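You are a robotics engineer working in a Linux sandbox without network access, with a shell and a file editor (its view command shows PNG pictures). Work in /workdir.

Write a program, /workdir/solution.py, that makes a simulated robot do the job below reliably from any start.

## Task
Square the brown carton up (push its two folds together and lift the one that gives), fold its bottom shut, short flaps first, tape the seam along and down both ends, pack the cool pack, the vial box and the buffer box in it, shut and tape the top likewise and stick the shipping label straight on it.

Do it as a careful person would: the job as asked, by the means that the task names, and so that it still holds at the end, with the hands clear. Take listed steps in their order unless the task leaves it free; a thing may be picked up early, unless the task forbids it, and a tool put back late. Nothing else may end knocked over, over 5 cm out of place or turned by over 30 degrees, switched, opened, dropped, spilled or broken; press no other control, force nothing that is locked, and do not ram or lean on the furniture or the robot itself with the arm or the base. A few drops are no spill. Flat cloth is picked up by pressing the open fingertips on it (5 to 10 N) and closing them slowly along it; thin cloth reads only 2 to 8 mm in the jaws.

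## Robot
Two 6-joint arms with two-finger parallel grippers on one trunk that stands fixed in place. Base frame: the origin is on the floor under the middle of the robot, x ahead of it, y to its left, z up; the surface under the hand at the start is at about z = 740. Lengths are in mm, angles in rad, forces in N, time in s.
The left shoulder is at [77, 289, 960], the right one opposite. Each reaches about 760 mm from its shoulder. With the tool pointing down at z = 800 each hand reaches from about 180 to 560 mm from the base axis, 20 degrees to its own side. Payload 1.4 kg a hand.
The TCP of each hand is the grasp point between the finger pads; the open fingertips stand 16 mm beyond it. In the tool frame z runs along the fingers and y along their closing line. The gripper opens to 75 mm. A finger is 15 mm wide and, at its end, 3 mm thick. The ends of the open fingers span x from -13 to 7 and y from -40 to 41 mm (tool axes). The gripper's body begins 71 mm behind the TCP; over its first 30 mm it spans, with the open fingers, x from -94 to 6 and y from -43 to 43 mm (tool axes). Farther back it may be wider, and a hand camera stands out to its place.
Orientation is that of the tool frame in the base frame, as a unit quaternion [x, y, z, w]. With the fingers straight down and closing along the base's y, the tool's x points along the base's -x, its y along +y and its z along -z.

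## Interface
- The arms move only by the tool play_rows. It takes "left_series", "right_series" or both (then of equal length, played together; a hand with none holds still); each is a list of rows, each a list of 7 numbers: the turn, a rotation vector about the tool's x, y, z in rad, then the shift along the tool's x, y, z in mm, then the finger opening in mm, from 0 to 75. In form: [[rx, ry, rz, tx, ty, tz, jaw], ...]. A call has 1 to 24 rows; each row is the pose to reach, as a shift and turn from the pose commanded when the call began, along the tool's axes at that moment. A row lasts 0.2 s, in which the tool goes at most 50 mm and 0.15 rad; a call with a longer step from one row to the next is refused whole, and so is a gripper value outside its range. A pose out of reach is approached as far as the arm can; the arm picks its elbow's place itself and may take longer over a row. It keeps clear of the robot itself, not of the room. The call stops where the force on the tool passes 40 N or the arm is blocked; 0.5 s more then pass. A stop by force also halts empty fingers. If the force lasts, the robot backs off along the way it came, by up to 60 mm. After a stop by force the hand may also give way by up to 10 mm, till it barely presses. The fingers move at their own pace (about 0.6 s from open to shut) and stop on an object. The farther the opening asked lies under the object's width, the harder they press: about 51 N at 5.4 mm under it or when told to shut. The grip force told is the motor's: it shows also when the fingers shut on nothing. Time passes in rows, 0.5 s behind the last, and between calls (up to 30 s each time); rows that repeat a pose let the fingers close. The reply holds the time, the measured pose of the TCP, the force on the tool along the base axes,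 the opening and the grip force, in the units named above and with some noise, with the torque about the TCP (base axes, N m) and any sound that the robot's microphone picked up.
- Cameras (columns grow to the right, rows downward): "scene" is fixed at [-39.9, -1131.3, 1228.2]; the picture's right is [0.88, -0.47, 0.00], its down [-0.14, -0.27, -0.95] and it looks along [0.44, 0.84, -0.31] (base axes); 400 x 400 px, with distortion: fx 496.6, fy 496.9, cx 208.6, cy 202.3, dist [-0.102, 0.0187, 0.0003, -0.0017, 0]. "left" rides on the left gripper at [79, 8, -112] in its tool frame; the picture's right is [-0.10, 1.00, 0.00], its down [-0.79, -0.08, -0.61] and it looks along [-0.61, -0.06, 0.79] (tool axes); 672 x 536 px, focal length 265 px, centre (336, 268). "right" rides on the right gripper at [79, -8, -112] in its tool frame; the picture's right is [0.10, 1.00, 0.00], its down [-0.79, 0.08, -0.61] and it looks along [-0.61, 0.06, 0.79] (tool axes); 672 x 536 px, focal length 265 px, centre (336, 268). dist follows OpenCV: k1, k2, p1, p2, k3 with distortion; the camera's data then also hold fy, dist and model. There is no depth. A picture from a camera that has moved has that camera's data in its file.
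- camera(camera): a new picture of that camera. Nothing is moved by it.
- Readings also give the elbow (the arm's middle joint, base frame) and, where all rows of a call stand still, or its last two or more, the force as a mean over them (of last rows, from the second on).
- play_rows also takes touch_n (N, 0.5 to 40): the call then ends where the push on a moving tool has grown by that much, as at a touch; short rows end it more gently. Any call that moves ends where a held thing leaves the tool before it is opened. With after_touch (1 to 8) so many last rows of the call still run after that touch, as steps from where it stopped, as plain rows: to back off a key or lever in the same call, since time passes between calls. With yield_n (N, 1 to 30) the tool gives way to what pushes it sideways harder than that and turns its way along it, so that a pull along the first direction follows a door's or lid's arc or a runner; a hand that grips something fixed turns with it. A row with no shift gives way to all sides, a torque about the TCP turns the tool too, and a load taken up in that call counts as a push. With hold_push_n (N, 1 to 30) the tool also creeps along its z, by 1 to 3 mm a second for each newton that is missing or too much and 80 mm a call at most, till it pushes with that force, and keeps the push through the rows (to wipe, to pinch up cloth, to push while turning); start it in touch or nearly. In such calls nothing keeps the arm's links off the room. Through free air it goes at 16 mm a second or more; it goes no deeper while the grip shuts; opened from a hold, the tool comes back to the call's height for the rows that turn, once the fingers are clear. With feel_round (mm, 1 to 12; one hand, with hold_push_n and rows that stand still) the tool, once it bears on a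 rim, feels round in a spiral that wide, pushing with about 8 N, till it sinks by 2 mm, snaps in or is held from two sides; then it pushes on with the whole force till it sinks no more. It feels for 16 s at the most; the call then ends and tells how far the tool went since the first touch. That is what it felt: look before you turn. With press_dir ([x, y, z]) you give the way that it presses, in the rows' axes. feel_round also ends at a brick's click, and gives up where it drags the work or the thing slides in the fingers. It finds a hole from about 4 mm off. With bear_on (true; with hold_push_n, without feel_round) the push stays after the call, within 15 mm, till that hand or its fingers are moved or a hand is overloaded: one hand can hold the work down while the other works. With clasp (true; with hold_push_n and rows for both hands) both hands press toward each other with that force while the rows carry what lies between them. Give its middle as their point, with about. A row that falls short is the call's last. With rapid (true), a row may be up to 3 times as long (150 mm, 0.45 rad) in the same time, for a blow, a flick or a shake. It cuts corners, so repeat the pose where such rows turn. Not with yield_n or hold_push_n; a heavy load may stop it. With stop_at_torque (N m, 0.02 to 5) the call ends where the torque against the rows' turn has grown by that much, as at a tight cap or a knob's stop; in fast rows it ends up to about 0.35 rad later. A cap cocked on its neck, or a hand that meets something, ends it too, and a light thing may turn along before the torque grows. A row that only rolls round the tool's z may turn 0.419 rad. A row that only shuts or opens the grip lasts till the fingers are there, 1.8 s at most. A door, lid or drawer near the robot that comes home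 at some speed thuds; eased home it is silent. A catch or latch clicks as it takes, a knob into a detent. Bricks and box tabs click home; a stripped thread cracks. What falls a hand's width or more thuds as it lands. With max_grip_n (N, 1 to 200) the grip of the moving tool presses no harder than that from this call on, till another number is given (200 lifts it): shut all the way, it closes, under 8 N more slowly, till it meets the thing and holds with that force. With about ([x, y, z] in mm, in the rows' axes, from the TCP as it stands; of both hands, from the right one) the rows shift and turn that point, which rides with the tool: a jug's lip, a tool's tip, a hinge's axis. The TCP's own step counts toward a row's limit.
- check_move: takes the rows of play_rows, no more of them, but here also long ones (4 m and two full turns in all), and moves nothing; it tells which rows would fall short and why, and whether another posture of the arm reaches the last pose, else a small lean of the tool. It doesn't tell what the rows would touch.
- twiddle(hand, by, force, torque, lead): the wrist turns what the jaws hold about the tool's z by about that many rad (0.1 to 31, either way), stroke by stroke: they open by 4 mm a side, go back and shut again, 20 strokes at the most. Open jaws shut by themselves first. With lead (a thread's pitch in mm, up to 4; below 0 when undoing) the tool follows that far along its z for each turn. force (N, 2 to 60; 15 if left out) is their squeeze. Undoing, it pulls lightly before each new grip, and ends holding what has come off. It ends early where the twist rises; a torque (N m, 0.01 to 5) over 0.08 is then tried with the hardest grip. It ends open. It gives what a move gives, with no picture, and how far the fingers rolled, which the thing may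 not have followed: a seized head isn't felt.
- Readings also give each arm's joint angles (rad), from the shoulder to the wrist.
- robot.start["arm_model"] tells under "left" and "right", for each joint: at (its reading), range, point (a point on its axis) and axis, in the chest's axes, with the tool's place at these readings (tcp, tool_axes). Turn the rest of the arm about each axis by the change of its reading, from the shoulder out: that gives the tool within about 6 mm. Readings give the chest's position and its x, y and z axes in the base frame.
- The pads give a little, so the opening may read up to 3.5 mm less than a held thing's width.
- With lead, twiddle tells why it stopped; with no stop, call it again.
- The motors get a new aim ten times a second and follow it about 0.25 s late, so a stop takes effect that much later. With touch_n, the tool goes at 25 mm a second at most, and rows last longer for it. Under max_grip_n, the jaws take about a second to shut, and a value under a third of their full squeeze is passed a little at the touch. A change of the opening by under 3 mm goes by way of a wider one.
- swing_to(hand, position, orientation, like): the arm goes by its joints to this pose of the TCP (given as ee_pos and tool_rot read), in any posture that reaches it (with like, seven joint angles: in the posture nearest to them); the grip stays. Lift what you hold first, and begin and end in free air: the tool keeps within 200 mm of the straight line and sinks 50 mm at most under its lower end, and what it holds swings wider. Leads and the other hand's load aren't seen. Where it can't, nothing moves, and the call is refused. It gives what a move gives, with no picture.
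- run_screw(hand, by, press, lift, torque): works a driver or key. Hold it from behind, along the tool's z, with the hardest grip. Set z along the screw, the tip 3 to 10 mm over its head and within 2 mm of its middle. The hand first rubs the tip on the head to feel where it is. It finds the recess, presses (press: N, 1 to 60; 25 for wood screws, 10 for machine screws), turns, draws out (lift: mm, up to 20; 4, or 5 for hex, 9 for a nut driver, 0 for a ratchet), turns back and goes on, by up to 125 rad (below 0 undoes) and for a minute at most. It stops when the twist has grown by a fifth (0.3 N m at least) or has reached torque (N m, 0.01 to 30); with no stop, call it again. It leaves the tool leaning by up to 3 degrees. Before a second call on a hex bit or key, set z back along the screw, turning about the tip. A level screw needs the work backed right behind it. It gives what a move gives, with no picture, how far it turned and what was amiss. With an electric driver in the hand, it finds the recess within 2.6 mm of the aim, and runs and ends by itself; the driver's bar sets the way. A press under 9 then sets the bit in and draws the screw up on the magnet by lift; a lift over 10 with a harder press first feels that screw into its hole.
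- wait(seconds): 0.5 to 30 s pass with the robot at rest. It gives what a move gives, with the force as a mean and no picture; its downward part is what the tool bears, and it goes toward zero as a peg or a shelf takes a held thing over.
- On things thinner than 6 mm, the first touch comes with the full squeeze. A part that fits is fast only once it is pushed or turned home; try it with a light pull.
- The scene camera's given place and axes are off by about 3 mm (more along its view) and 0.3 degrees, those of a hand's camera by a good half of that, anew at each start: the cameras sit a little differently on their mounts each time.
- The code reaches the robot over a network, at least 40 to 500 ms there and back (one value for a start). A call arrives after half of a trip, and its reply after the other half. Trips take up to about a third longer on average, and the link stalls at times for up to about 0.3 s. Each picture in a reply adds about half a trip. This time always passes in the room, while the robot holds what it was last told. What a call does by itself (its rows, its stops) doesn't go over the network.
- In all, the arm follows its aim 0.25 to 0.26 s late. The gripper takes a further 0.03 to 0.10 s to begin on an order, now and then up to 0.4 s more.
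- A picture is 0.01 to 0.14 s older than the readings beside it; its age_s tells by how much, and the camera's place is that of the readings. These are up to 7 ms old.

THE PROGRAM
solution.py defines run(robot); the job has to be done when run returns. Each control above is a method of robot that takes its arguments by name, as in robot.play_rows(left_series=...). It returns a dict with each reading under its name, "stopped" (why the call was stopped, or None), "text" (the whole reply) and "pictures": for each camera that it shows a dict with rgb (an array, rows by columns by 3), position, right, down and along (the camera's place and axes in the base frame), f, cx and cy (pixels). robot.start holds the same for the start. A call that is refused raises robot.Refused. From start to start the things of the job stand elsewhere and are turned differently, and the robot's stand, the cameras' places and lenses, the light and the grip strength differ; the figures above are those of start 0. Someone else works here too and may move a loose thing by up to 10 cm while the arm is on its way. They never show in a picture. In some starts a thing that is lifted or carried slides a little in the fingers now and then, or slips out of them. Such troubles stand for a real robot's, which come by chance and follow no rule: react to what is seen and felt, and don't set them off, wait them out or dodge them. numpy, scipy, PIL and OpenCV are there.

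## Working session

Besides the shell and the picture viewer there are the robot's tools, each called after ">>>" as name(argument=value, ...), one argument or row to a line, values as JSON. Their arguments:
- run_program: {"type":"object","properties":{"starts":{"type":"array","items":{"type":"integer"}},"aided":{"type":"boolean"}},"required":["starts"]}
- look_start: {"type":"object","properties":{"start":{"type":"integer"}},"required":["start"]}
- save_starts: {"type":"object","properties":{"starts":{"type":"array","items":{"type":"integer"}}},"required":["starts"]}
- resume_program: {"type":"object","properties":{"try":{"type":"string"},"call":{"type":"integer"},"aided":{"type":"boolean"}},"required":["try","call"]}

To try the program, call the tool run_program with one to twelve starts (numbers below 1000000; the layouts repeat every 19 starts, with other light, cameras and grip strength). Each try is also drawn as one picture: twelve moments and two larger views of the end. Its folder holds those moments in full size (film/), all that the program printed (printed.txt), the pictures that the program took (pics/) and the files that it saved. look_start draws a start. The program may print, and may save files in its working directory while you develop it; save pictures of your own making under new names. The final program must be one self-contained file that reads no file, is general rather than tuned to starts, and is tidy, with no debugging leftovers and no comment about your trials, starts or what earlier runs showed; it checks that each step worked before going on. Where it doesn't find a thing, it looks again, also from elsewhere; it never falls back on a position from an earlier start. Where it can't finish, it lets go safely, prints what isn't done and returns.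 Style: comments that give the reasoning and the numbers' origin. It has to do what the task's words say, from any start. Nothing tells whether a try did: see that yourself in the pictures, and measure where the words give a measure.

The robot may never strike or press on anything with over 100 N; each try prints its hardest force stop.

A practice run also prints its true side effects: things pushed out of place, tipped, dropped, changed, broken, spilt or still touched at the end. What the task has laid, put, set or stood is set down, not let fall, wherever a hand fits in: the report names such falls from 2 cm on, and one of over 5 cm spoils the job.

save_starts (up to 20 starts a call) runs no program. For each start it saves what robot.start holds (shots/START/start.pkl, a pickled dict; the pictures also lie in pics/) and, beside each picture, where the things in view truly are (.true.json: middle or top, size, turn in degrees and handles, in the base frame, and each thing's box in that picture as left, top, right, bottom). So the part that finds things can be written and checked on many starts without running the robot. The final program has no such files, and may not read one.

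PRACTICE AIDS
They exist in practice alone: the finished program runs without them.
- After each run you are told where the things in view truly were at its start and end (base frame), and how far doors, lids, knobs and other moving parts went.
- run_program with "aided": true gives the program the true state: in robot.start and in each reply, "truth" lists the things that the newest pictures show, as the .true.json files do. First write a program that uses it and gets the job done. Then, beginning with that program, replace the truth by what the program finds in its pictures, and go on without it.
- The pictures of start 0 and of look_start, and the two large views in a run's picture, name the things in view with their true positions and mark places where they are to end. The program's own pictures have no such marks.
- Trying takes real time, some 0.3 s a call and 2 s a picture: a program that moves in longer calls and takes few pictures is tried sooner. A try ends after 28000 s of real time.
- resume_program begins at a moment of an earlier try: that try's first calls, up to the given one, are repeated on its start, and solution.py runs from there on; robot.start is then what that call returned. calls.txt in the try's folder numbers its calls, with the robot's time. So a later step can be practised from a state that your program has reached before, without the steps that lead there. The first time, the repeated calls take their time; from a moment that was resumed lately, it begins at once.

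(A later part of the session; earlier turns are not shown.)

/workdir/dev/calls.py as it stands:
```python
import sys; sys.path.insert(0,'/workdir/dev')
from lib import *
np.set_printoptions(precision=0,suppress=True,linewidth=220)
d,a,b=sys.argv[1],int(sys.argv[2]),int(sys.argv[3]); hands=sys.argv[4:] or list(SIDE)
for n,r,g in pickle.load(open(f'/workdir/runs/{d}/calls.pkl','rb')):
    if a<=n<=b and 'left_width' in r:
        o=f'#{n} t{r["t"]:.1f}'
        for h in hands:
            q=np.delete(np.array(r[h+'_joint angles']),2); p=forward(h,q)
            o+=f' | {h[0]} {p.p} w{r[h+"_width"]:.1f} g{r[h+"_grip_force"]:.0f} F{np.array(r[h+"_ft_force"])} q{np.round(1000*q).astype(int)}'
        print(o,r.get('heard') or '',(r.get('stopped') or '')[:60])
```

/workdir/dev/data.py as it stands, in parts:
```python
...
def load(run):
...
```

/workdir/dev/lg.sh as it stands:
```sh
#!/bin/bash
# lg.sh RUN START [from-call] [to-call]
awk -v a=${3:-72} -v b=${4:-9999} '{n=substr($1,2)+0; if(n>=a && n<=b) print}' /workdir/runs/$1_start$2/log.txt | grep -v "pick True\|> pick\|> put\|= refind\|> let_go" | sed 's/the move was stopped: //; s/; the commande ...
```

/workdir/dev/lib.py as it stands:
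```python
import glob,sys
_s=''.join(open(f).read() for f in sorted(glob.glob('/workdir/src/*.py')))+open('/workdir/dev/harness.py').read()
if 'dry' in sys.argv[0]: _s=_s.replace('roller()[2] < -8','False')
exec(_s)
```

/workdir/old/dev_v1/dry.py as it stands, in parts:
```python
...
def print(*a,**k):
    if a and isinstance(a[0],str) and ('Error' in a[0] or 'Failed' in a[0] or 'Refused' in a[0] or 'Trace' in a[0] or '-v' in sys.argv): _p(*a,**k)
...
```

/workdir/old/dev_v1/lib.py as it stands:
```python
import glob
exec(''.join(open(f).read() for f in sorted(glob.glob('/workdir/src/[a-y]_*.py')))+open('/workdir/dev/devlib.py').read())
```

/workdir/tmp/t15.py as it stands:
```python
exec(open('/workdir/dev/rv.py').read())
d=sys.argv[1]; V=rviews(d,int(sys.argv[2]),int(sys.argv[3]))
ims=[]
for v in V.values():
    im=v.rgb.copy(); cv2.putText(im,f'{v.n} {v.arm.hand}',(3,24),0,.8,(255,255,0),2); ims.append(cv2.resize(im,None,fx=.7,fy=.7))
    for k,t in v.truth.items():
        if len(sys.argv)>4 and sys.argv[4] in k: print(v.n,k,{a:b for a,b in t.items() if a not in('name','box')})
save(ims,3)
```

```bash
cd /workdir; ls runs | sed -n '/^05[0-9]/p;/^06[0-9]/p' | tr '\n' ' '; for r in 055 056 057 058 059 060 061 062; do for d in runs/${r}_*; do echo "== $d"; grep -v "^#" $d/printed.txt | tail -14 | cut -c1-130; done; done
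```

```text
050_start7 051_start7 052_start7 053_start7 054_start7 055_start7 056_start7 057_start7 058_start7 059_start7 060_start7 061_start7 062_start7 063_start7 064_start7 065_start7 066_start7 067_start7 068_start1 068_start11 068_start14 068_start18 068_start6 068_start9 069_start0 069_start2 069_start3 069_start4 069_start5 069_start7 069_start8 == runs/055_start7
al 96 f 3  [ 21.9 -80.9   4.5] [ 0.7  0.4 -4.5] [388.  -1. 913.]
al 96 f 5  [ 18.8 -65.4  36.3] [ 0.   0.4 -3.6] [388.  -1. 913.]
al 96 f 8  [ 13.4 -40.8  73.3] [ 0.4 -0.3 -2.9] [388.  -1. 913.]
 lift 
al 108 f 3  [ 20.9 -89.   12.4] [ 1.   1.  -2.9] [388.  -1. 913.]
al 108 f 5  [ 16.5 -74.7  41.7] [ 1.4  0.1 -3.1] [388.  -1. 913.]
al 108 f 8  [  7.1 -54.4  75.9] [-0.5 -0.1 -3.2] [388.  -1. 913.]
 lift 
None
last call 232
== runs/056_start7
dx 6.805116174646855 22.0
al 96 f 3  [  -0.6 -123.3  -52.1] [-1.3 -3.3 -9.6] [388.5  -1.  913. ]
al 96 f 5  [  -1.7 -121.8  -32.4] [ 0.  -3.5 -8.8] [388.5  -1.  913. ]
Failed('stopped in row 7 (right hand): the arm was blocked; the commanded pose is now the measured one')
last call 203
== runs/057_start7
None
last call 218
== runs/058_start7
-30 11.5 7 |rip [  4.1 -30.6  10.2] [-1.6 -4.   0.2] [389.  -1. 913.]
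10 11.5 2.5 | [ 2.4 13.7 12.7] [-0.6 -5.  -3.9] [389.  -1. 913.]
50 15 0 | [ 0.5 55.6 16.7] [-2.  -3.9 -5.8] [389.  -1. 913.]
62 11.5 7 |rip [ 3.5 63.8 10. ] [-0.4 -5.3 -0.3] [389.  -1. 913.]
62 20 None [ 1.6 62.3 19.9] [389.  -1. 913.]
62 30 None [ 0.5 63.2 29.1] [389.  -1. 913.]
50 30 None [-0.6 53.7 28.6] [389.  -1. 913.]
35 30 None [ 0.4 38.5 32.1] [389.  -1. 913.]
20 40 None [-0.7 19.6 37.6] [389.  -1. 913.]
0 60 None [ 0.3  1.9 61. ] [389.  -1. 913.]
-60 90 snap [  1.4 -58.3  90. ] [389.  -1. 913.]
last call 190
== runs/059_start7
f 3.5  [  -1.8 -122.4  -28. ] [ 0.6 -2.2 -9.2] 56 0.229
f 4  [  -2.6 -122.3  -22.3] [ 0.4 -2.6 -7.7] 60 0.249
f 4.5  [  -2.2 -121.7  -14.5] [ 1.4 -3.2 -7.2] 62 0.258
f 5 rip [ -4.  -89.7  11.5] [ 0.7 -1.  -5.1] 48 0.176
f 5.5  [ -3.9 -80.5  16.9] [-0.1 -0.  -5.7] 46 0.161
f 6  [ -4.3 -76.6  18.9] [ 0.3 -0.2 -5.2] 46 0.162
f 6.5  [ -4.7 -71.9  21.9] [-0.2 -0.5 -5.2] 46 0.160
f 7  [ -4.9 -68.2  24. ] [ 0.4  0.1 -5.3] 46 0.161
f 7.5  [ -5.7 -65.   25.5] [ 0.1 -0.3 -6.9] 47 0.165
f 8  [ -7.  -59.   28.8] [-0.1  0.2 -5.9] 46 0.161
f 9  [ -9.1 -52.4  32.5] [ 0.4 -0.  -6.8] 47 0.166
f 10  [ -9.8 -44.9  37.5] [-0.2 -1.4 -6.1] 48 0.167
snap
last call 228
== runs/060_start7
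f 5 rip [   0.6 -121.7  -40.7] [-1.2 -4.9 -7.8] 61 0.274 [388.5  -1.  913. ]
f 6  [   1.1 -121.1  -39.7] [-1.5 -6.2 -5.9] 65 0.300 [388.5  -1.  913. ]
f 6.5  [   1.  -119.8  -38.9] [-0.3 -6.5 -5.6] 67 0.312 [388.5  -1.  913. ]
f 7  [   1.  -119.8  -38.9] [-0.6 -7.2 -5.6] 69 0.326 [388.5  -1.  913. ]
f 7.5  [   0.6 -119.2  -38.9] [-0.8 -8.1 -5.5] 71 0.340 [388.5  -1.  913. ]
f 8  [   1.  -118.6  -38.4] [ 0.1 -7.6 -6.6] 73 0.353 [388.5  -1.  913. ]
9 stopped in row 9 (right hand): the arm was blocked; the commanded pose is now the measured one
f 5 rip [  -0.2 -119.2  -39.3] [ 0.5 -3.  -1. ] 49 0.240 [388.   0. 913.]
f 6  [   0.1 -117.3  -40.3] [-1.2 -7.9 -3.6] 54 0.269 [388.    0.5 913. ]
6.5 stopped in row 9 (right hand): the arm was blocked; the commanded pose is now the measured one
last call 213
== runs/061_start7
off snap [388.  -1. 913.] [94.8, 92.0, 90.6, 90.6]
[ 3.1 -0.5  0. ] 70.0
call 163
turned [387.    5.5 913. ] -77.33212513793741
turned [384.5  10.  913. ] -1.789910608246062
call 184
gun 83.0 91 [2.5 0.2 4.6] [1.7 0.6 5. ]
ready [   0.9 -137.8  -52.7]
wall None rip, rip, rip [   2.5 -104.2    8.2] [383.5  10.  913. ] 21.9
top rip, rip [  2.9 -41.7   8.6] [383.5  10.  913. ]
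top rip, rip [ 2.9 29.9  8.9] [383.5  10.  913. ]
off snap [383.5  10.  913. ] [93.3, 92.8, 90.5, 90.5]
[ 1.1 -1.5  0. ] 70.0
last call 228
== runs/062_start7
!! 276 the left forearm leant on something, up to 9 N 
!! 277 the left forearm leant on something, up to 15 N 
!! 278 the left forearm leant on something, up to 20 N 
!! 279 the left forearm leant on something, up to 23 N 
!! 280 the left forearm leant on something, up to 23 N 
!! 283 the left forearm leant on something, up to 4 N 
cool pack [  7.4  27.  -33. ] 87.0 3 box [375.5  45.  792. ] -0.25578303073927355 [0.3, -0.0, 0.8, -1.1]
call 285
!! 306 the left forearm leant on something, up to 39 N 
vial box [ -7.3 -14.1  -3. ] -89.0 3 box [377.5  45.  792. ] -0.76730831508971 [0.3, -0.0, 0.8, -0.7]
call 311
buffer box [ -8.3 -12.1  35. ] -91.0 3 box [377.5  45.  792. ] -0.76730831508971 [0.3, -0.0, 0.8, -0.7]
call 341
last call 341
```

```bash
cd /workdir; cat src/h_handling.py src/k_packing.py; sed -n '/^def pack(/,/^def /p' src/m_plan.py; W=230 dev/lg.sh 078 5 370 700
```

```text
# ------------------------------------------------------ picking and putting

def free_arms(body, arm):
    """This arm, and the other one unless that holds or presses on something."""
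    other = body.arms[OTHER[arm.hand]]
    return [arm] + [other] * (not other.busy)


def pick(body, name, arm, grip, jaw=OPEN, force=200):
    """Lifts a thing by a grip (the tool's pose in its frame), after a last look from above it.
    Returns False, with the hand clear, if the thing is no longer where the grip was planned."""
    planned = body.things[name]
    travel(body, {arm: arm.eased(planned.frame @ grip + 100 * Z)}, jaw)
    thing = refind(body, name, [snap_view(body, arm)], free_arms(body, arm))
    if max(thing.frame.gap(planned.frame) / vec(15, 0.2)) > 1 or thing.width != planned.width:
        return False
    pose = thing.frame @ grip
    body.move({arm: [arm.eased(pose + 50 * Z, 0.03)]}, jaws={arm: jaw})
    body.settle(arm)
    there = stays(body, name, arm)
    if there:
        body.move({arm: [pose]}, 12)
        there = arm.pose.p[2] < pose.p[2] + 14
    if there:
        body.settle(arm, tries=2)
        body.fingers(arm, 0, 5, max_grip_n=force)
    if not there or abs(arm.width - thing.width) > 6:
        body.fingers(arm, jaw, max_grip_n=200)
        body.move({arm: [arm.eased(pose + 100 * Z)]})
        return False
    # The fingers have centred the thing between them.
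    grasp = arm.pose.inv() @ thing.frame
    arm.hold(body.things.pop(name), grasp + Y * (grip.inv().p[1] - grasp.p[1]))
    body.move({arm: [pose + 3 * Z, arm.eased(pose + 24 * Z, 0.03)]}, 7)
    body.move({arm: [arm.eased(pose + 70 * Z)]}, 20)
    check_hold(arm)
    return True


def check_hold(arm):
    if arm.width < arm.thing.width - 8:
        raise Failed(f'the {arm.thing.name} has slipped out')


def put(body, arm, frame, jaw=OPEN):
    """Sets the held thing down at a frame on the table and draws the hand back and up."""
    pose = arm.carrying(frame)
    travel(body, {arm: arm.eased(pose + 70 * Z)})
    body.move({arm: [arm.eased(pose + 25 * Z, 0.03)]}, 20)
    body.settle(arm, within=2, tries=2)
    body.move({arm: [pose - Z]}, 6)
    check_hold(arm)
    body.things[arm.thing.name] = arm.thing.moved(frame)
    arm.hold()
    body.fingers(arm, 0, 2)     # the table takes the weight over before the fingers open
    body.fingers(arm, jaw, 4, max_grip_n=200)
    out = pose - 50 * pose.R[:, 2]
    body.move({arm: [arm.eased(out, 0.03), arm.eased(out + 50 * Z)]})


def slide_rows(poses, way, press, pull):
    """Rows that bring fingertips down on something, draw it along and come up again."""
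    first, last, down = poses[0], poses[-1], -press * Z
    return ([(first + up * Z, share * down) for up, share in ((6, 0), (1, 0.2), (0, 0.6), (0, 1), (0, 1))]
            + [(pose, down + pull * way) for pose in poses[1:] + [last] * 2]
            + [(last + up * Z, share * down) for up, share in ((0, 1), (0, 0.4), (12, 0), (30, 0))])


def slide(body, name, ways, press, pull, jaw):
    """Draws a thing along under the fingertips ({arm: poses}). They hold on card about twice as
    well as that does on the table."""
    travel(body, {arm: arm.eased(poses[0] + 60 * Z) for arm, poses in ways.items()}, jaw)
    confirm(body, name, *ways)
    body.move({arm: [poses[0] + 14 * Z] for arm, poses in ways.items()}, 15)
    body.settle(*ways)
    body.press({arm: (TIP, slide_rows(poses, unit(poses[-1].p - poses[0].p), press, pull)) for arm, poses in ways.items()})
    body.move({arm: [arm.eased(poses[-1] + 70 * Z)] for arm, poses in ways.items()})


def back_off(body, arm):
    """Lets up any pressure and draws a hand back along its fingers and up, as far as it gets."""
    for way in (-25 * arm.meant.R[:, 2] + 10 * Z, 50 * Z, 50 * Z):
        try:
            body.move({arm: [arm.eased(arm.meant + way)]}, 15)
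        except Failed:
            pass


def let_go(body):
    """After a failure: gets both hands clear and empty. A thing still held goes back where it
    was taken from, and one that has slipped out is looked for."""
    for arm in body.both:
        if clearance(body, arm, arm.goal) < 25 or arm.push.any():
            back_off(body, arm)
    for arm in body.both:
        thing = arm.thing
        if thing and arm.width > thing.width - 8:
            put(body, arm, thing.frame)
        elif thing:
            under = arm.pose @ arm.grasp
            arm.hold()
            body.things[thing.name] = thing.moved(Pose((*under.p[:2], TABLE), rz(under.yaw)))
            body.fingers(arm, OPEN, max_grip_n=200)
    rest(body, *body.both)


# ------------------------------------------------------------------- packing

# For each item, in the order of packing: its place across and along the carton and the height of
# its underside; the degrees by which the wrist leans toward the robot and outward, so that the
# hand's roots pass the flaps; and the fingertips' height over the item's underside. The cool
# pack and the vial box go side by side, and the buffer box on the vial box.
BERTHS = {'cool pack': (41, -2, 7, 21, 0, 11), 'vial box': (-29, -7, 8, -12, 4, 26), 'buffer box': (-26, -2, 47, -10, 0, 16)}
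ITEM_FORCE = 25     # N: ample for these weights, and it does not crush a card box
HAUL_JAW = 22.0


def item_jaw(item):
    return min(OPEN, item.width + 20)


def hand_gap(things, pose, jaw):
    return gap_to(things, placed(pose, hand_balls(jaw)))


def item_grips(body, item, things, leans=(0,)):
    """The grips across an item that are in reach and free of these things, the best first. Only
    an upright one fits into the carton; one that leans along the item (degrees) reaches more."""
    options = []
    for arm, turn, lean in itertools.product(body.both, (0, np.pi), leans):
        grip = Pose((0, 0, BERTHS[item.name][5] + TIP[2]), rz(turn) @ ry(rad(lean)) @ axes(-Z, X))
        pose = item.frame @ grip
        room = min(arm.room(pose), arm.room(pose + 15 * Z))
        if room > 0.06 and min(hand_gap(things, pose + up * Z, item_jaw(item)) for up in (0, 25, 60)) > 4:
            if gap_to([TABLE_TOP, *things], arm_balls(arm, arm.joints(pose), item_jaw(item))[4:]) > 4:
                options.append((room - 0.015 * abs(lean), arm, grip))
    return [option[1:] for option in sorted(options, key=lambda option: -option[0])]


def others(body, *names):
    return [thing for name, thing in body.things.items() if name not in names]


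def haul_poses(body, item, shift):
    """The nearer hand's poses that slide an item by a shift, with both tips on its top."""
    arm = min(body.both, key=lambda arm: np.linalg.norm(item.frame.p + shift / 2 - arm_base(arm.hand)))
    places = [item.frame.p + item.size[2] * Z + t * shift for t in np.linspace(0, 1, int(np.linalg.norm(shift) / 8) + 3)]
    farthest = max(places, key=lambda place: np.linalg.norm(place - arm_base(arm.hand)))
    facing = rz(np.arctan2(*(farthest - arm_base(arm.hand))[1::-1])) @ leaning(0, 10)
    turn = arm.eased(Pose(farthest + 30 * Z, facing), 0.2).R
    return arm, [pointing(Pose(), place, turn, vec(-3 + 9 * min(1, 4 * abs(turn[2, 0])), 0, 16)) for place in places]


def haul_way(body, ground, item, things):
    """The shortest free shift that brings an item to where a hand can grip it, or None."""
    rim = item.balls()
    allowed = min(4, gap_to(things, placed(item.frame, rim)) - 2)
    for far, turn in itertools.product(range(30, 200, 15), rad(np.arange(0, 360, 15))):
        way = rz(turn) @ X
        frames = [item.frame + step * way for step in range(0, far + 1, 15)]
        if (ground.gap(placed(frames[-1], rim)) > 5 and gap_to(things, np.vstack([placed(frame, rim) for frame in frames])) > allowed
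                and all(item_grips(body, item.moved(frame), things) for frame in frames[-2:])):
            arm, poses = haul_poses(body, item, far * way)
            if all(arm.room(pose) > 0.05 and hand_gap(things, pose, HAUL_JAW) > 4 for pose in (poses[0], poses[-1])):
                return far * way
    return None


def haul(body, ground, name):
    """Slides an item that no hand can grip to where one can. Returns whether there was a way."""
    item = body.things[name]
    shift = haul_way(body, ground, item, others(body, name))
    if shift is None:
        return False
    arm, poses = haul_poses(body, item, shift)
    slide(body, name, {arm: poses}, 4, 2, HAUL_JAW)
    body.things[name] = item.moved(item.frame + shift)
    refind(body, name, look_round(body, item.frame.p + shift, 280, [arm]), body.both)
    return True


def lay_in(body, arm):
    """Lowers the held item into the carton, leaning the wrist as it goes down, and lets go."""
    box, item = body.things['carton'], arm.thing
    x, y, floor, tilt, lean, _ = BERTHS[item.name]
    # The camera is to stand out to the arm's own side, over the short flap.
    spin = rz(arm.side * np.pi / 2 * np.sign(arm.grasp.R[0, 0]))

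    def at(share, height):
        turn = ry(-rad(tilt * share)) @ rx(-arm.side * rad(lean * share))
        edge = item.width / 2 * abs(turn[2, 0])
        return arm.eased(arm.carrying(box.frame @ Pose((x * share, y * arm.side, height + edge), turn @ spin)), 0.12)

    travel(body, {arm: at(0, 205)})
    check_hold(arm)
    confirm(body, 'carton', arm)
    body.move({arm: [at(0, 170), at(0, 145), at(0.3, 125)]}, 20)
    body.settle(arm)
    body.move({arm: [at(0.8, floor + 55), at(1, floor + 35), at(1, floor + 8), at(1, floor)]}, 8)
    if (arm.pose.p - arm.meant.p)[2] > 11:      # it has caught on its neighbour's edge: slide it off that
        body.move({arm: [at(1, floor + 12), at(1, floor + 12) + box.frame.R @ (10 * np.sign(x), 0, 0), at(1.1, floor), at(1, floor)]}, 4)
    out = [at(1, floor + 30), at(0.7, floor + 55), at(0.2, 125)], [at(0, 150), at(0, 200)]
    check_hold(arm)
    arm.hold()
    body.fingers(arm, min(OPEN, arm.width + 7), 4, max_grip_n=200)
    body.move({arm: [arm.meant + 6 * Z]})
    if arm.width > arm.jaw + 1.5:       # it has turned and wedged itself between the fingers
        body.fingers(arm, OPEN, 4)
    body.move({arm: out[0]}, 12)
    body.move({arm: out[1]}, 25)


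def seen_inside(body, name, arm):
    """Looks into the carton for an item's colour, and once more from elsewhere, since a glare can
    wash that out. The least areas (mm²) allow for the white print on the other items."""
    colour, least_area = {'cool pack': ('blue', 1000), 'vial box': ('white', 3500), 'buffer box': ('yellow', 200)}[name]
    box = body.things['carton']
    top = plane(box.frame + (BERTHS[name][2] + ITEMS[name][0][2]) * Z, (-SHORT, -LONG), (SHORT, LONG))
    return any(4 * (vote(look(body, {arm: (box.middle.p, box.frame @ (x, y * arm.side, 370))}), colour, top) > 0.5).sum() > least_area
               for x, y in ((-15, 30), (25, 110)))
def pack(body, plan, name, astray):
    """Brings an item into the carton. One that is astray may have fallen into it already."""
    arm, place = body.left, plan.carton.frame.p
    for _ in range(7):
        if astray:
            if seen_inside(body, name, arm):
                body.things.pop(name, None)
                return
            body.things[name] = search(body, name, body.things[name].frame.p if name in body.things else place, body.both, 3)
        item, astray = body.things[name], False
        grips = item_grips(body, item, others(body, name))
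        if grips:
            (arm, grip), place = grips[0], item.frame.p
            rest(body, body.arms[OTHER[arm.hand]])
            astray = pick(body, name, arm, grip, item_jaw(item), ITEM_FORCE)
            if astray:
                lay_in(body, arm)
        elif not haul(body, plan.ground, name) and not park(body, plan, name, filled(plan.carton.frame, SHORT, LONG), 6):
            break
    raise Failed(f'the {name} cannot be taken')


def gun_station(body, plan, gun):
#376 t756 confirm cool pack s0.83 [1. 0.2] s0.83 [1. 0.3] || err [-1.2 -3.6] 0.2°
#381 t764 > lay_in left
#382 t766 STOPPED stopped in row 1 (left hand): the held thing left the tool
#384 t768 FAILED stopped in row 1 (left hand): the held thing left the tool play:437 < play:646 < travel:664 < lay_in:2310 < pack:2606 < pack_items:2820
#389 t778 = measure (from 386) upright [372.7 21.3] -1.3° s0.89 sk 1.7 fl [ 2. 2. 0. -1.] | err [-0.3 -3.7 -0.6] -0.3° walls 88.3 b 90,90,90,90 t 1,1,0,0
#395 t795 = seen_inside cool pack (from 389) False
#395 t795 > search cool pack [457.2 325.1 740. ] 3
#399 t802 = search [456.9 321.4] 171.2° s0.77 | err [ 1.9 -3.6] -0.8°
#405 t812 confirm cool pack s0.82 [ 0.6 -0.3] s0.82 [ 0.6 -0.3] || err [-1. -4.7] -0.4°
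#410 t820 > lay_in left
#413 t828 confirm carton s0.99 [-1.8 -0.3] s0.99 [-1.8 -0.3] || err [-0.3 -3.7 -0.6] -0.3
#424 t849 = seen_inside cool pack (from 422) True
#428 t858 = measure (from 424) upright [372.4 21.4] -1.3° s0.93 sk 1.9 fl [ 2. 1. 0. -1.] | err [-0.6 -3.6 -0.8] -0.3° walls 88.3 b 90,90,90,90 t 1,1,0,0
#437 t876 confirm vial box s0.78 [0.3 1.5] s0.79 [0.3 1.5] || err [0.8 1.9] 0.2°
#441 t883 > lay_in left
#444 t893 confirm carton s0.99 [-1.2 0. ] s0.99 [-1.3 0. ] || err [-0.6 -3.6 -0.8] -0.3
#455 t915 = seen_inside vial box (from 453) True
#459 t924 = measure (from 455) upright [372.4 21.2] -1.3° s0.93 sk 1.8 fl [ 2. 1. -0. -1.] | err [-0.6 -3.8 -1.1] -0.3° walls 88.3 b 90,90,90,90 t 1,1,0,0
#459 t924 > haul buffer box
#461 t930 MOVED buffer box s0.00 [0. 0.] s0.10 [17.1 14.5] || err [ 0.8 -5.4] 0.2°
#461 t930 FAILED the buffer box is not where it was confirm:1518 < slide:1669 < haul:2292 < pack:2607 < pack_items:2820
#465 t940 = measure (from 462) upright [372.7 21. ] -1.3° s0.89 sk 1.6 fl [ 1. 0. -0. -1.] | err [-0.3 -4. -1.2] -0.3° walls 88.3 b 90,90,90,90 t 1,1,0,0
#471 t957 = seen_inside buffer box (from 465) False
#471 t957 > search buffer box [648.8 200.6 739.5] 3
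#476 t967 = search [648.4 201.5] 38.6° s0.83 | err [ 0.4 -4.5] -0.4°
#476 t967 > haul buffer box
#478 t972 confirm buffer box s1.00 [ 8.3 -2.3] s1.00 [ 8.3 -2.3] || err [ 0.4 -4.5] -0.4°
#489 t992 = haul True
#496 t1006 STOPPED stopped in row 4 (left hand): the force on the tool passed its limit at 40 N (the readings are from after the stop)
#498 t1008 FAILED stopped in row 4 (left hand): the force on the tool passed its limit at 40 N (the readings are from after the stop) play:437 < settle:462 < _set:3006 < pick:1615 < pack:2604 < pack_items:2820
#505 t1023 = measure (from 502) upright [372.6 21.3] -1.3° s0.85 sk 1.5 fl [ 1. 0. -0. -1.] | err [-0.4 -3.7 -1.3] -0.3° walls 88.3 b 90,90,90,90 t 1,1,0,0
#511 t1039 = seen_inside buffer box (from 505) False
#511 t1039 > search buffer box [560. 220.9 739.8] 3
#515 t1047 = search [557.8 221.3] 37.6° s0.88 | err [ 0.8 -4.7] -0.4°
#521 t1060 STOPPED stopped in row 3 (left hand): the force on the tool passed its limit at 40 N (the readings are from after the stop)
#523 t1062 FAILED stopped in row 3 (left hand): the force on the tool passed its limit at 40 N (the readings are from after the stop) play:437 < settle:462 < _set:3006 < pick:1615 < pack:2604 < pack_items:2820
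#527 t1072 STEP return_gun
#537 t1084 confirm tape gun s0.85 [-0.5 -0.2] s0.86 [-0.5 -0.1] || err [-3.1 -4. ] 0.6°
#554 t1110 end real 1799 cpu 99 rss 299
```

```bash
cd /workdir; python3 dev/calls.py 078_start5 490 498 left | cut -c1-170;  python3 dev/calls.py 078_start5 516 523 left | cut -c1-170; python3 tmp/t15.py 078_start5 459 521 > /dev/null; grep -i "leant\|struck\|touch\|!!" runs/078_start5/*.txt | head; cat src/b_room.py | sed -n 1,120p
```

```text
#490 t997.0 | l [523. 214. 900.] w74.8 g0 F[-5.  2. -1.] q[ 218  688 1211  941 1761  349]  
#491 t999.7 | l [556. 221. 875.] w65.3 g0 F[-12.   1.  -1.] q[ 108 1082  593 1337 1600  733]  
#493 t1001.6 | l [561. 222. 818.] w65.3 g0 F[-10.   0.   0.] q[ 106 1258  476 1342 1600  745]  
#494 t1003.3 | l [572. 220. 823.] w65.3 g0 F[-10.   2.  -1.] q[ 106 1264  442 1323 1597  747]  
#495 t1004.9 | l [569. 220. 818.] w65.3 g0 F[-2.  0.  0.] q[ 106 1276  438 1332 1595  749]  
#496 t1006.2 | l [577. 219. 801.] w65.3 g0 F[10. -1. -2.] q[ 106 1312  435 1281 1597  749]  stopped in row 4 (left hand): the force on the tool passed i
#497 t1007.0 | l [581. 219. 809.] w65.3 g0 F[-10.   2.   1.] q[ 106 1293  438 1272 1597  749]  
#498 t1007.9 | l [579. 219. 806.] w65.3 g0 F[ 3. -1.  1.] q[ 106 1304  429 1283 1597  749]  
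#516 t1052.8 | l [512. 217. 947.] w74.5 g0 F[ 3. -0.  0.] q[ 176  571 1220 1012 1695  559]  
#517 t1055.5 | l [553. 222. 867.] w65.5 g0 F[-8.  0. -2.] q[ 108 1101  590 1347 1599  731]  
#519 t1057.5 | l [589. 218. 828.] w65.5 g0 F[-11.   1.  -1.] q[ 108 1281  389 1288 1600  740]  
#520 t1059.1 | l [570. 220. 803.] w65.5 g0 F[-9. -0. -4.] q[ 105 1309  431 1314 1595  756]  
#521 t1060.4 | l [575. 221. 801.] w65.5 g0 F[10. -1. -1.] q[ 105 1307  443 1285 1600  749]  stopped in row 3 (left hand): the force on the tool passed i
#522 t1061.2 | l [581. 219. 813.] w65.5 g0 F[-10.   1.   1.] q[ 106 1279  450 1272 1600  749]  
#523 t1062.1 | l [577. 220. 810.] w65.5 g0 F[-11.   2.   1.] q[ 106 1286  450 1281 1600  749]  


# ----------------------------------------------------------------- clearance

def finger_corners(jaw, side):
    """A finger is a pyramid: 16 x 3 mm at its end, 96 x 33 mm at its root, 82 mm farther back."""
    return np.array([(x, side * (jaw / 2 + y), z) for z, back, thick in ((16, -10, 3), (-66, -90, 33))
                     for x in (back, 6) for y in (0, thick)], float)


def corners(low, high):
    return np.array(list(itertools.product(*zip(low, high))), float)


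def balls_along(a, b, radius):
    count = int(np.linalg.norm(b - a) / 30) + 2
    return np.append(a, radius) + np.arange(count)[:, None] * np.append(b - a, 0) / (count - 1)


@functools.lru_cache(maxsize=100)
def hand_balls(jaw):
    """Balls (x, y, z, radius) in the tool frame that cover fingers, rails, housing and camera."""
    ends = np.vstack([finger_corners(jaw, side).reshape(2, 4, 3).transpose(1, 0, 2) for side in (-1, 1)])
    rails = [balls_along(vec(x, -40, -78), vec(x, 40, -78), 12) for x in (-80, -42, -4)]
    return np.vstack([balls_along(tip, root, 1) for tip, root in ends] + rails + [
        balls_along(vec(-44, 0, -110), vec(-44, 0, -175), 35), balls_along(vec(0, 0, -135), vec(55, 0, -135), 13),
        [(84, 0, -122, 31)]])


def placed(pose, balls):
    return np.hstack([pose @ balls[:, :3], balls[:, 3:]])


def link_balls(hand, q):
    """Balls that cover the upper arm, the forearm, the wrist and the motor that stands out of it."""
    (shoulder, elbow, pitch, wrist), _ = chain(hand, q)
    plane = rz(-SIDE[hand] * q[0])
    knee = pitch - 245 * (plane @ ry(q[1] + q[2]))[:, 2]
    motor = wrist - 60 * (plane @ ry(q[1:4].sum()))[:, 0]
    return np.vstack([balls_along(shoulder, elbow, 42), balls_along(elbow, knee, 45), balls_along(knee, pitch, 36),
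                      balls_along(pitch, wrist, 40), [(*motor, 36)]])


def arm_balls(arm, q, jaw=None):
    """The arm at these readings, with what it holds."""
    hand = np.vstack([hand_balls(arm.jaw if jaw is None else jaw), arm.held])
    return np.vstack([placed(arm.errors.foot(), link_balls(arm.hand, q)), placed(arm.tool(q), hand)])


def ball_gap(a, b):
    return (cdist(a[:, :3], b[:, :3]) - a[:, 3:] - b[:, 3]).min()


class Block:
    """An obstacle between two corners given in its own frame, widened in x and y by a rounded rim."""

    def __init__(self, frame, low, high, rim=0.0):
        self.frame, self.low, self.high, self.rim = frame, vec(*low), vec(*high), rim

    def gaps(self, balls):
        def joined(a, b):       # the signed distance from a corner, given those from its two faces
            return np.hypot(np.maximum(a, 0), np.maximum(b, 0)) + np.minimum(np.maximum(a, b), 0)
        points = (balls[:, :3] - self.frame.p) @ self.frame.R
        x, y, z = np.maximum(self.low - points, points - self.high).T
        return joined(joined(x, y) - self.rim, z) - balls[:, 3]

    def gap(self, balls):
        return self.gaps(balls).min()

    def balls(self):
        """Points along its lower and upper edges."""
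        ring = np.array([self.low, (self.high[0], *self.low[1:]), (*self.high[:2], self.low[2]), (self.low[0], self.high[1], self.low[2])])
        points = []
        for k, (a, b) in enumerate(zip(ring, np.roll(ring, -1, axis=0))):
            out = rz(k * np.pi / 2) @ -Y * self.rim
            points += list(np.linspace(a, b, int(np.linalg.norm(b - a) / 22) + 2) + out)
            points += [b + rz(turn) @ out for turn in rad((22, 45, 68)) if self.rim]
        points = np.vstack([points, np.array(points) + Z * (self.high[2] - self.low[2])])
        return np.c_[self.frame @ points, np.zeros(len(points))]


TABLE_TOP = Block(Pose(), (140, -2000, 0), (2000, 2000, TABLE))
# The robot's body and the arms' feet, as far out as check_move refuses to go.
TRUNK = [Block(Pose(), (-100, -440, 0), (165, 440, 872))] + [Block(Pose(), (60, y, 0), (60, y, 1000), 60) for y in (-300, 300)]
# Till the table has been surveyed: things up to 90 mm high anywhere, and a leaflet that leans
# back by 28 degrees from a line 520 mm ahead.
UNSEEN = {'things': Block(Pose(), (140, -2000, 0), (2000, 2000, TABLE + 90)),
          'leaflet': Block(Pose((520, 0, TABLE), ry(rad(28))), (0, -2000, -100), (500, 2000, 330))}


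def gap_to(things, balls):
    return min((thing.gap(balls) for thing in things), default=1000.0)


def guarded_balls(hand, q):
    """The arm as the robot's guard sees it: by its readings, and with the fingers open."""
    return np.vstack([link_balls(hand, q), placed(forward(hand, q), hand_balls(OPEN))])


def trunk_gap(hand, q):
    return gap_to(TRUNK, guarded_balls(hand, q)[10:])


def arms_gap(joints):
    """The gap (mm) between the arms at these readings ({arm: q}). The guard stops them at 22 mm or less."""
    return ball_gap(*[np.vstack([guarded_balls(arm.hand, q), placed(arm.tool(q), arm.held)]) for arm, q in joints.items()])


def clearance(body, arm, q, jaw=None, alone=False):
    """The least gap (mm) to the table, the things on it, the robot's body and, unless alone, its other arm."""
    other = body.arms[OTHER[arm.hand]]
    return min(gap_to([TABLE_TOP, *body.things.values()], arm_balls(arm, q, jaw)[4:]), trunk_gap(arm.hand, q),
               1000 if alone else arms_gap({arm: q, other: other.goal}) - 22)


def rest_pose(hand):
    return Pose((330, 420 * SIDE[hand], 1020), ry(-rad(28)) @ DOWN)


def route(body, arm, pose, jaw=None, margin=20.0):
```

View /workdir/tmp/m.png

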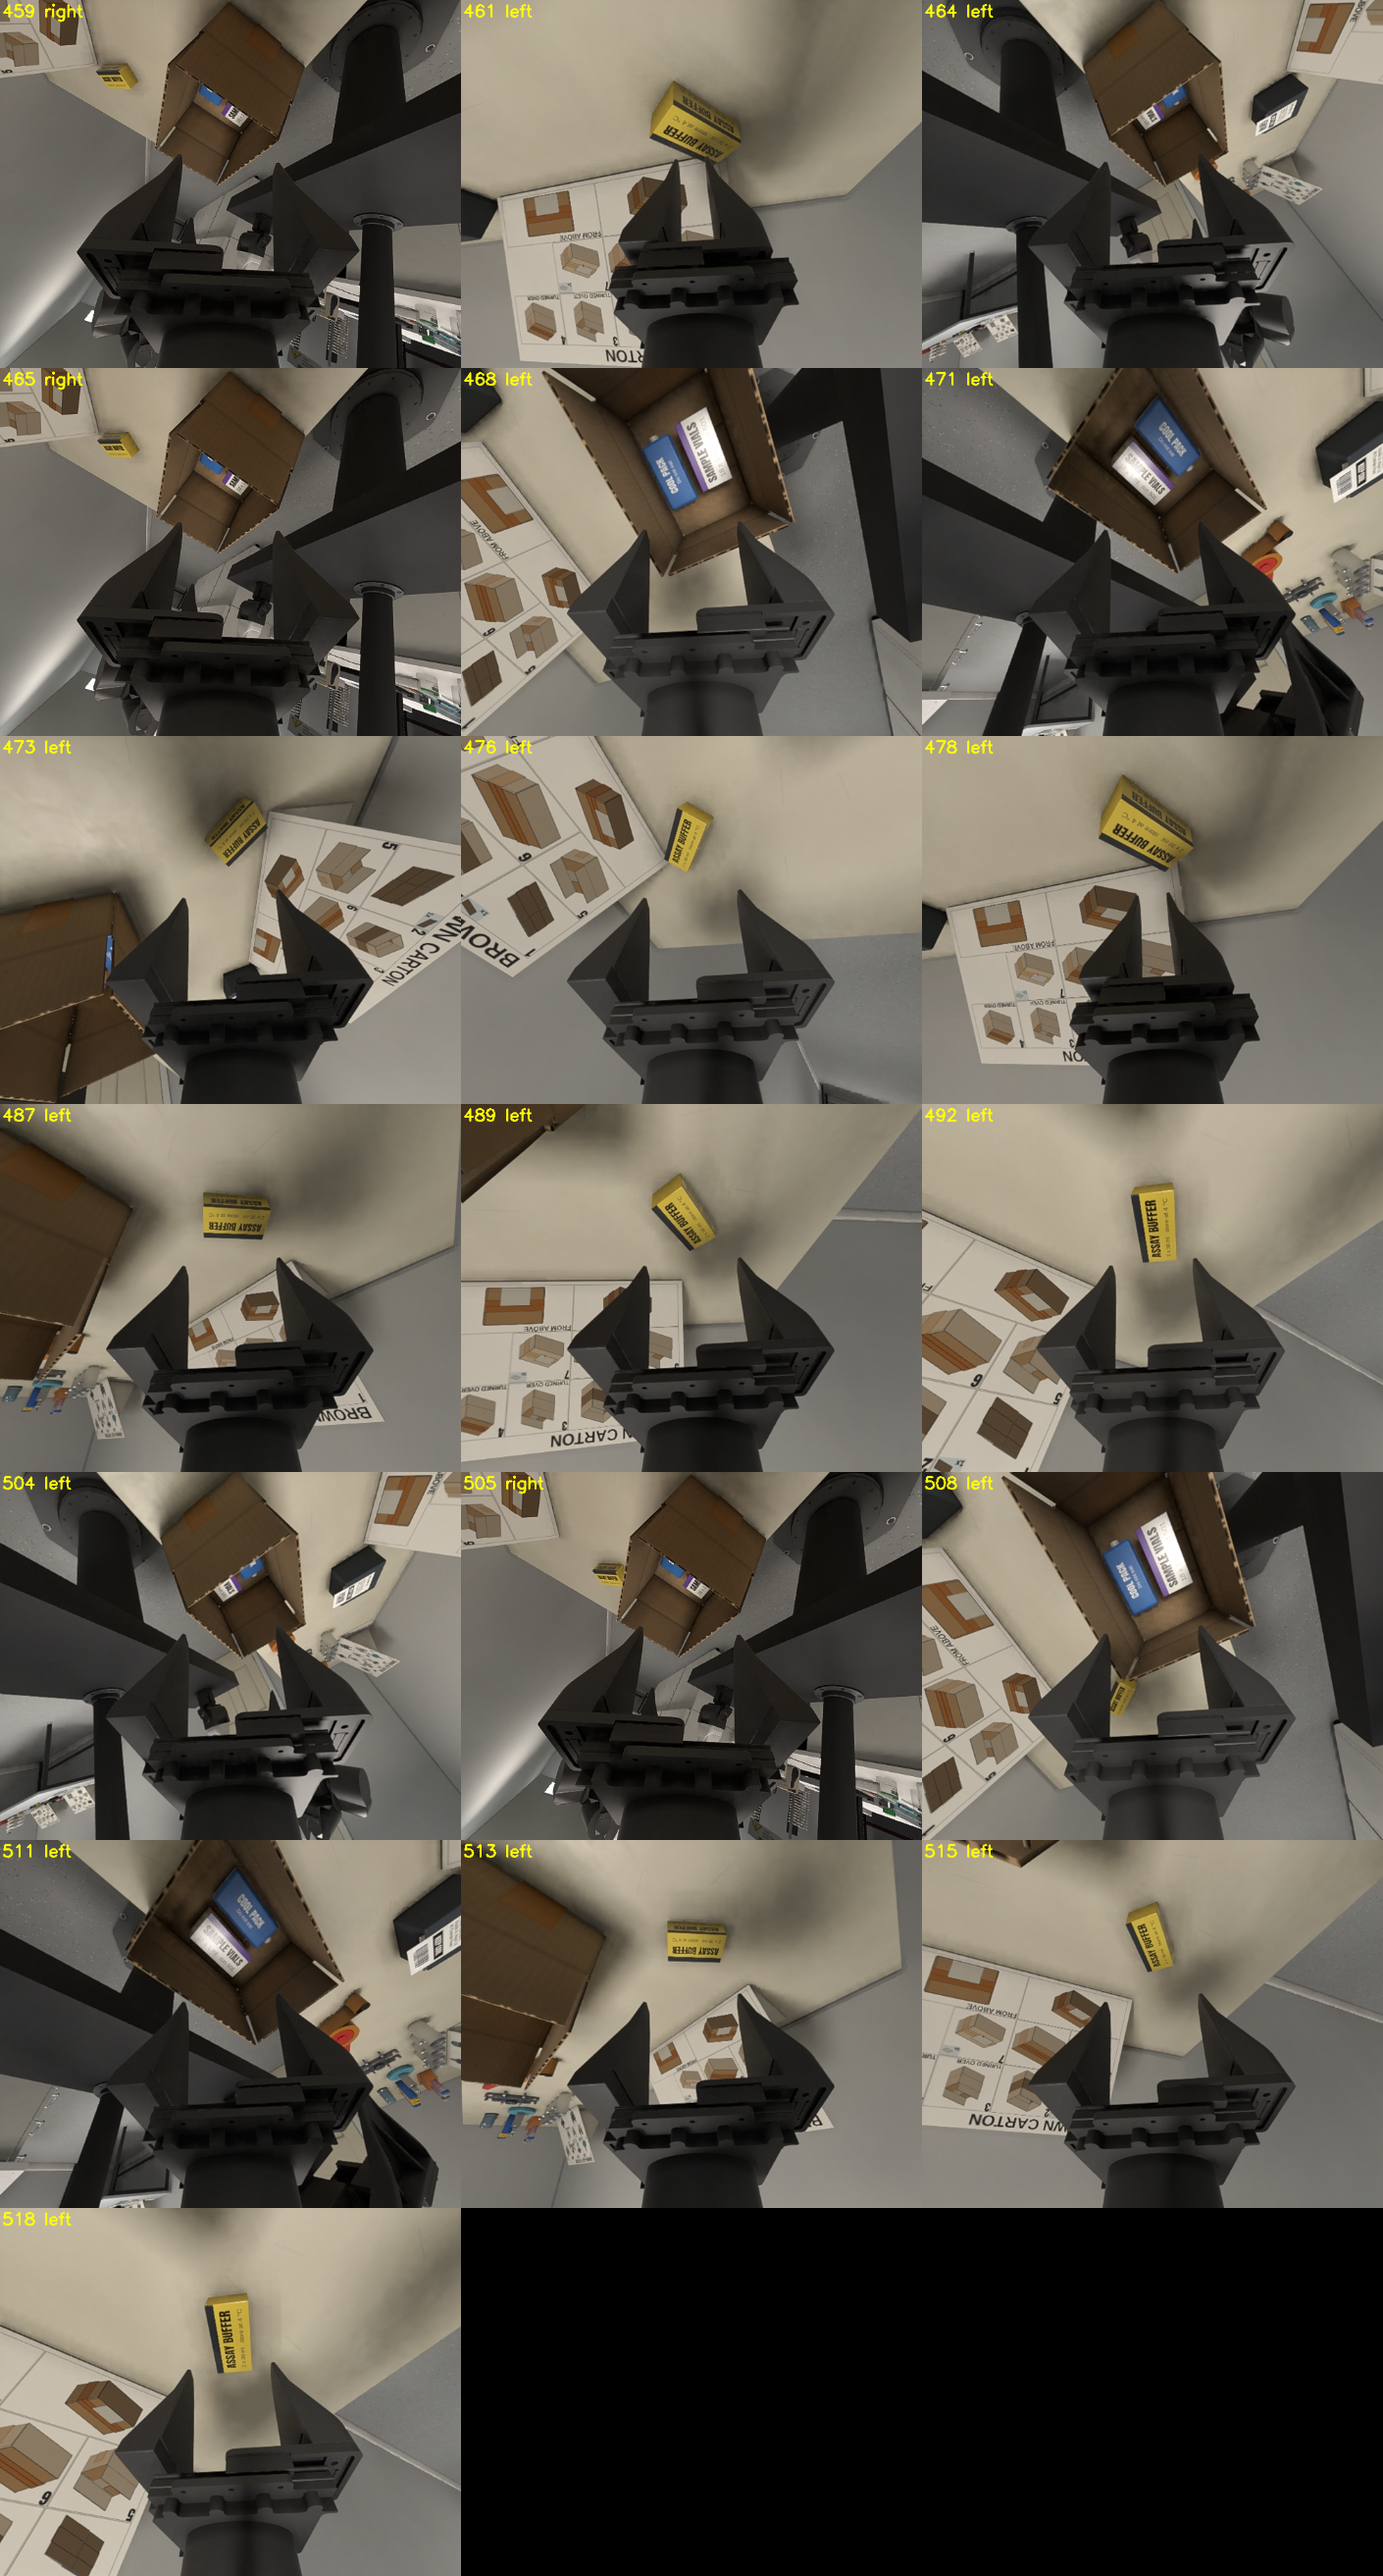

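```bash
cd /workdir; cat > tmp/t26.py <<'E'
import sys,pickle,glob,re,collections,numpy as np
sys.path.insert(0,'/workdir/dev')
for d in sorted(glob.glob('/workdir/runs/07[5678]_*')):
    try: C=pickle.load(open(d+'/calls.pkl','rb'))
    except Exception: continue
    L=[(int(l.split()[0][1:]),l.split()[3] if l.split()[2]=='>' else l.split()[3]) for l in open(d+'/log.txt') if l[0]=='#' and len(l.split())>3 and l.split()[2] in('>','STEP')]
    o=collections.defaultdict(lambda:9)
    for n,r,g in C:
        if 'left_width' not in r: continue
        for h in('left','right'):
            q=r[h+'_joint angles'][3]
            if q<0.66:
                k=[x for m,x in L if m<n][-1]+':'+h[0]; o[k]=min(o[k],round(q,2))
    print(d[-11:],dict(o))
E
python3 tmp/t26.py;  python3 dev/calls.py 078_start5 459 462 left | cut -c1-170; python3 dev/calls.py 078_start5 476 484 left | cut -c1-170; sed -n 120,183p src/b_room.py
```

```text
075_start10 {'haul:l': 0.64, 'pick:l': 0.6}
075_start12 {'put:l': 0.59, 'pick:l': 0.6, 'steer:l': 0.58}
075_start13 {}
075_start15 {'pick:l': 0.5}
075_start16 {'pick:l': 0.38}
/075_start3 {'let_go:r': 0.62, 'pick:l': 0.45}
/075_start7 {}
/075_start9 {}
/076_start0 {'put:l': 0.59, 'steer:l': 0.66, 'pick:l': 0.6}
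/076_start1 {'search:r': 0.6}
076_start14 {}
076_start15 {'put:l': 0.65, 'pick:l': 0.52}
076_start17 {'put:l': 0.58}
076_start18 {'pick:l': 0.47, 'haul:l': 0.56}
/076_start2 {}
/076_start4 {'haul:l': 0.64, 'pick:l': 0.51}
/076_start5 {'haul:l': 0.46}
/076_start8 {'pick:l': 0.36}
/077_start5 {'exp:l': 0.44}
/078_start1 {'pick:l': 0.41, 'pick:r': 0.35}
078_start11 {'put:r': 0.53}
078_start13 {}
078_start14 {}
078_start15 {}
078_start17 {}
/078_start3 {'pick:l': 0.44}
/078_start5 {'haul:l': 0.45, 'pick:l': 0.39, 'let_go:l': 0.65}
/078_start6 {}
/078_start7 {'pick:l': 0.36, 'put:l': 0.45}
#460 t929.7 | l [647. 199. 860.] w21.9 g0 F[-10.   2.  -0.] q[ 180 1208  454  967 1599  -19]  
#462 t934.0 | l [ 329.  429. 1030.] w21.9 g0 F[4. 0. 4.] q[-487 -194 1840 1002 1381 -469]  
#477 t971.8 | l [648. 203. 864.] w22.4 g0 F[-12.   3.  -1.] q[ 173 1182  492  944 1600  -12]  
#479 t974.2 | l [646. 203. 801.] w22.4 g0 F[14. -1.  1.] q[ 175 1203  695  744 1606  -17]  
#480 t975.8 | l [647. 202. 822.] w22.4 g0 F[ 3.  0. -1.] q[ 175 1157  709  752 1600  -17]  
#481 t977.4 | l [650. 202. 828.] w22.4 g0 F[-5.  1. -0.] q[ 175 1155  693  761 1602  -17]  
#482 t979.1 | l [647. 202. 814.] w22.4 g0 F[-7.  1.  1.] q[ 175 1178  696  754 1602  -17]  
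#483 t982.4 | l [599. 213. 799.] w22.4 g0 F[ 7. -2.  4.] q[ 169  911 1278  424 1597  -24]  
#484 t985.6 | l [549. 227. 826.] w22.4 g0 F[-1. -0. -2.] q[ 157  684 1567  380 1590  -35]  
def route(body, arm, pose, jaw=None, margin=20.0):
    """Joint rows to a pose through free air: direct, or by way of raised poses. Near its ends
    the way may be as tight as the ends themselves."""
    start, end = arm.goal, arm.reach(pose)
    jaw = max(arm.jaw, jaw or 0)

    def raised(q, rise):
        return arm.joints(arm.eased(arm.tool(q) + rise * Z))

    def ways():
        yield []
        for rise in (50, 110, 190):
            yield from ([raised(end, rise)], [raised(start, rise)], [raised(start, rise), raised(end, rise)])
        rest = arm.joints(rest_pose(arm.hand))
        yield from ([rest], [raised(start, 100), rest, raised(end, 100)])

    tight = [clearance(body, arm, q, jaw) - 3 for q in (start, end)]
    best = -np.inf, None
    for way in ways():
        if all(joint_room(q) > 0.02 for q in way):
            stops = [start] + way + [end]
            path = np.vstack([np.linspace(a, b, int(np.abs(b - a).max() / 0.1) + 2)[1:] for a, b in zip(stops, stops[1:])])
            spare = min(clearance(body, arm, q, jaw)
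                        - min(margin, tight[0] + 40 * np.abs(q - start).max(), tight[1] + 40 * np.abs(q - end).max())
                        for q in path)
            best = max(best, (spare, path), key=lambda option: option[0])
            if spare >= 0:
                break
    if best[0] < -0.75 * margin:
        raise Failed(f'the {arm.hand} arm finds no free way to {np.round(pose.p)}')
    return list(best[1])


def travel(body, poses, jaw=None):
    """Takes hands through free air to poses ({arm: pose}): together where their ways keep apart,
    else in turn. An idle arm that is in the way goes to its rest."""
    def play(paths, jaw):
        for arm in paths:
            arm.trim = np.zeros(6)
        body.play(paths, None if jaw is None else {arm: jaw for arm in paths}, {arm: np.zeros(6) for arm in paths})

    def free_route(arm):
        other = body.arms[OTHER[arm.hand]]
        try:
            rows = route(body, arm, poses[arm], jaw)
        except Failed:
            return None
        return rows if arms_gap({arm: rows[-1], other: other.goal}) > 30 else None

    paths = {arm: free_route(arm) for arm in poses}
    if len(poses) == 2 and all(paths.values()) and all(
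            arms_gap({arm: rows[round(t * (len(rows) - 1))] for arm, rows in paths.items()}) > 40 for t in np.linspace(0.05, 1, 15)):
        return play(paths, jaw)
    first, *second = sorted(poses, key=lambda arm: not paths[arm])
    other = body.arms[OTHER[first.hand]]
    if not paths[first] and not other.busy:
        play({other: route(body, other, rest_pose(other.hand))}, None)
    play({first: paths[first] or route(body, first, poses[first], jaw)}, jaw)
    if second:
        play({other: route(body, other, poses[other], jaw)}, jaw)


def rest(body, *arms):
    travel(body, {arm: rest_pose(arm.hand) for arm in arms})
```

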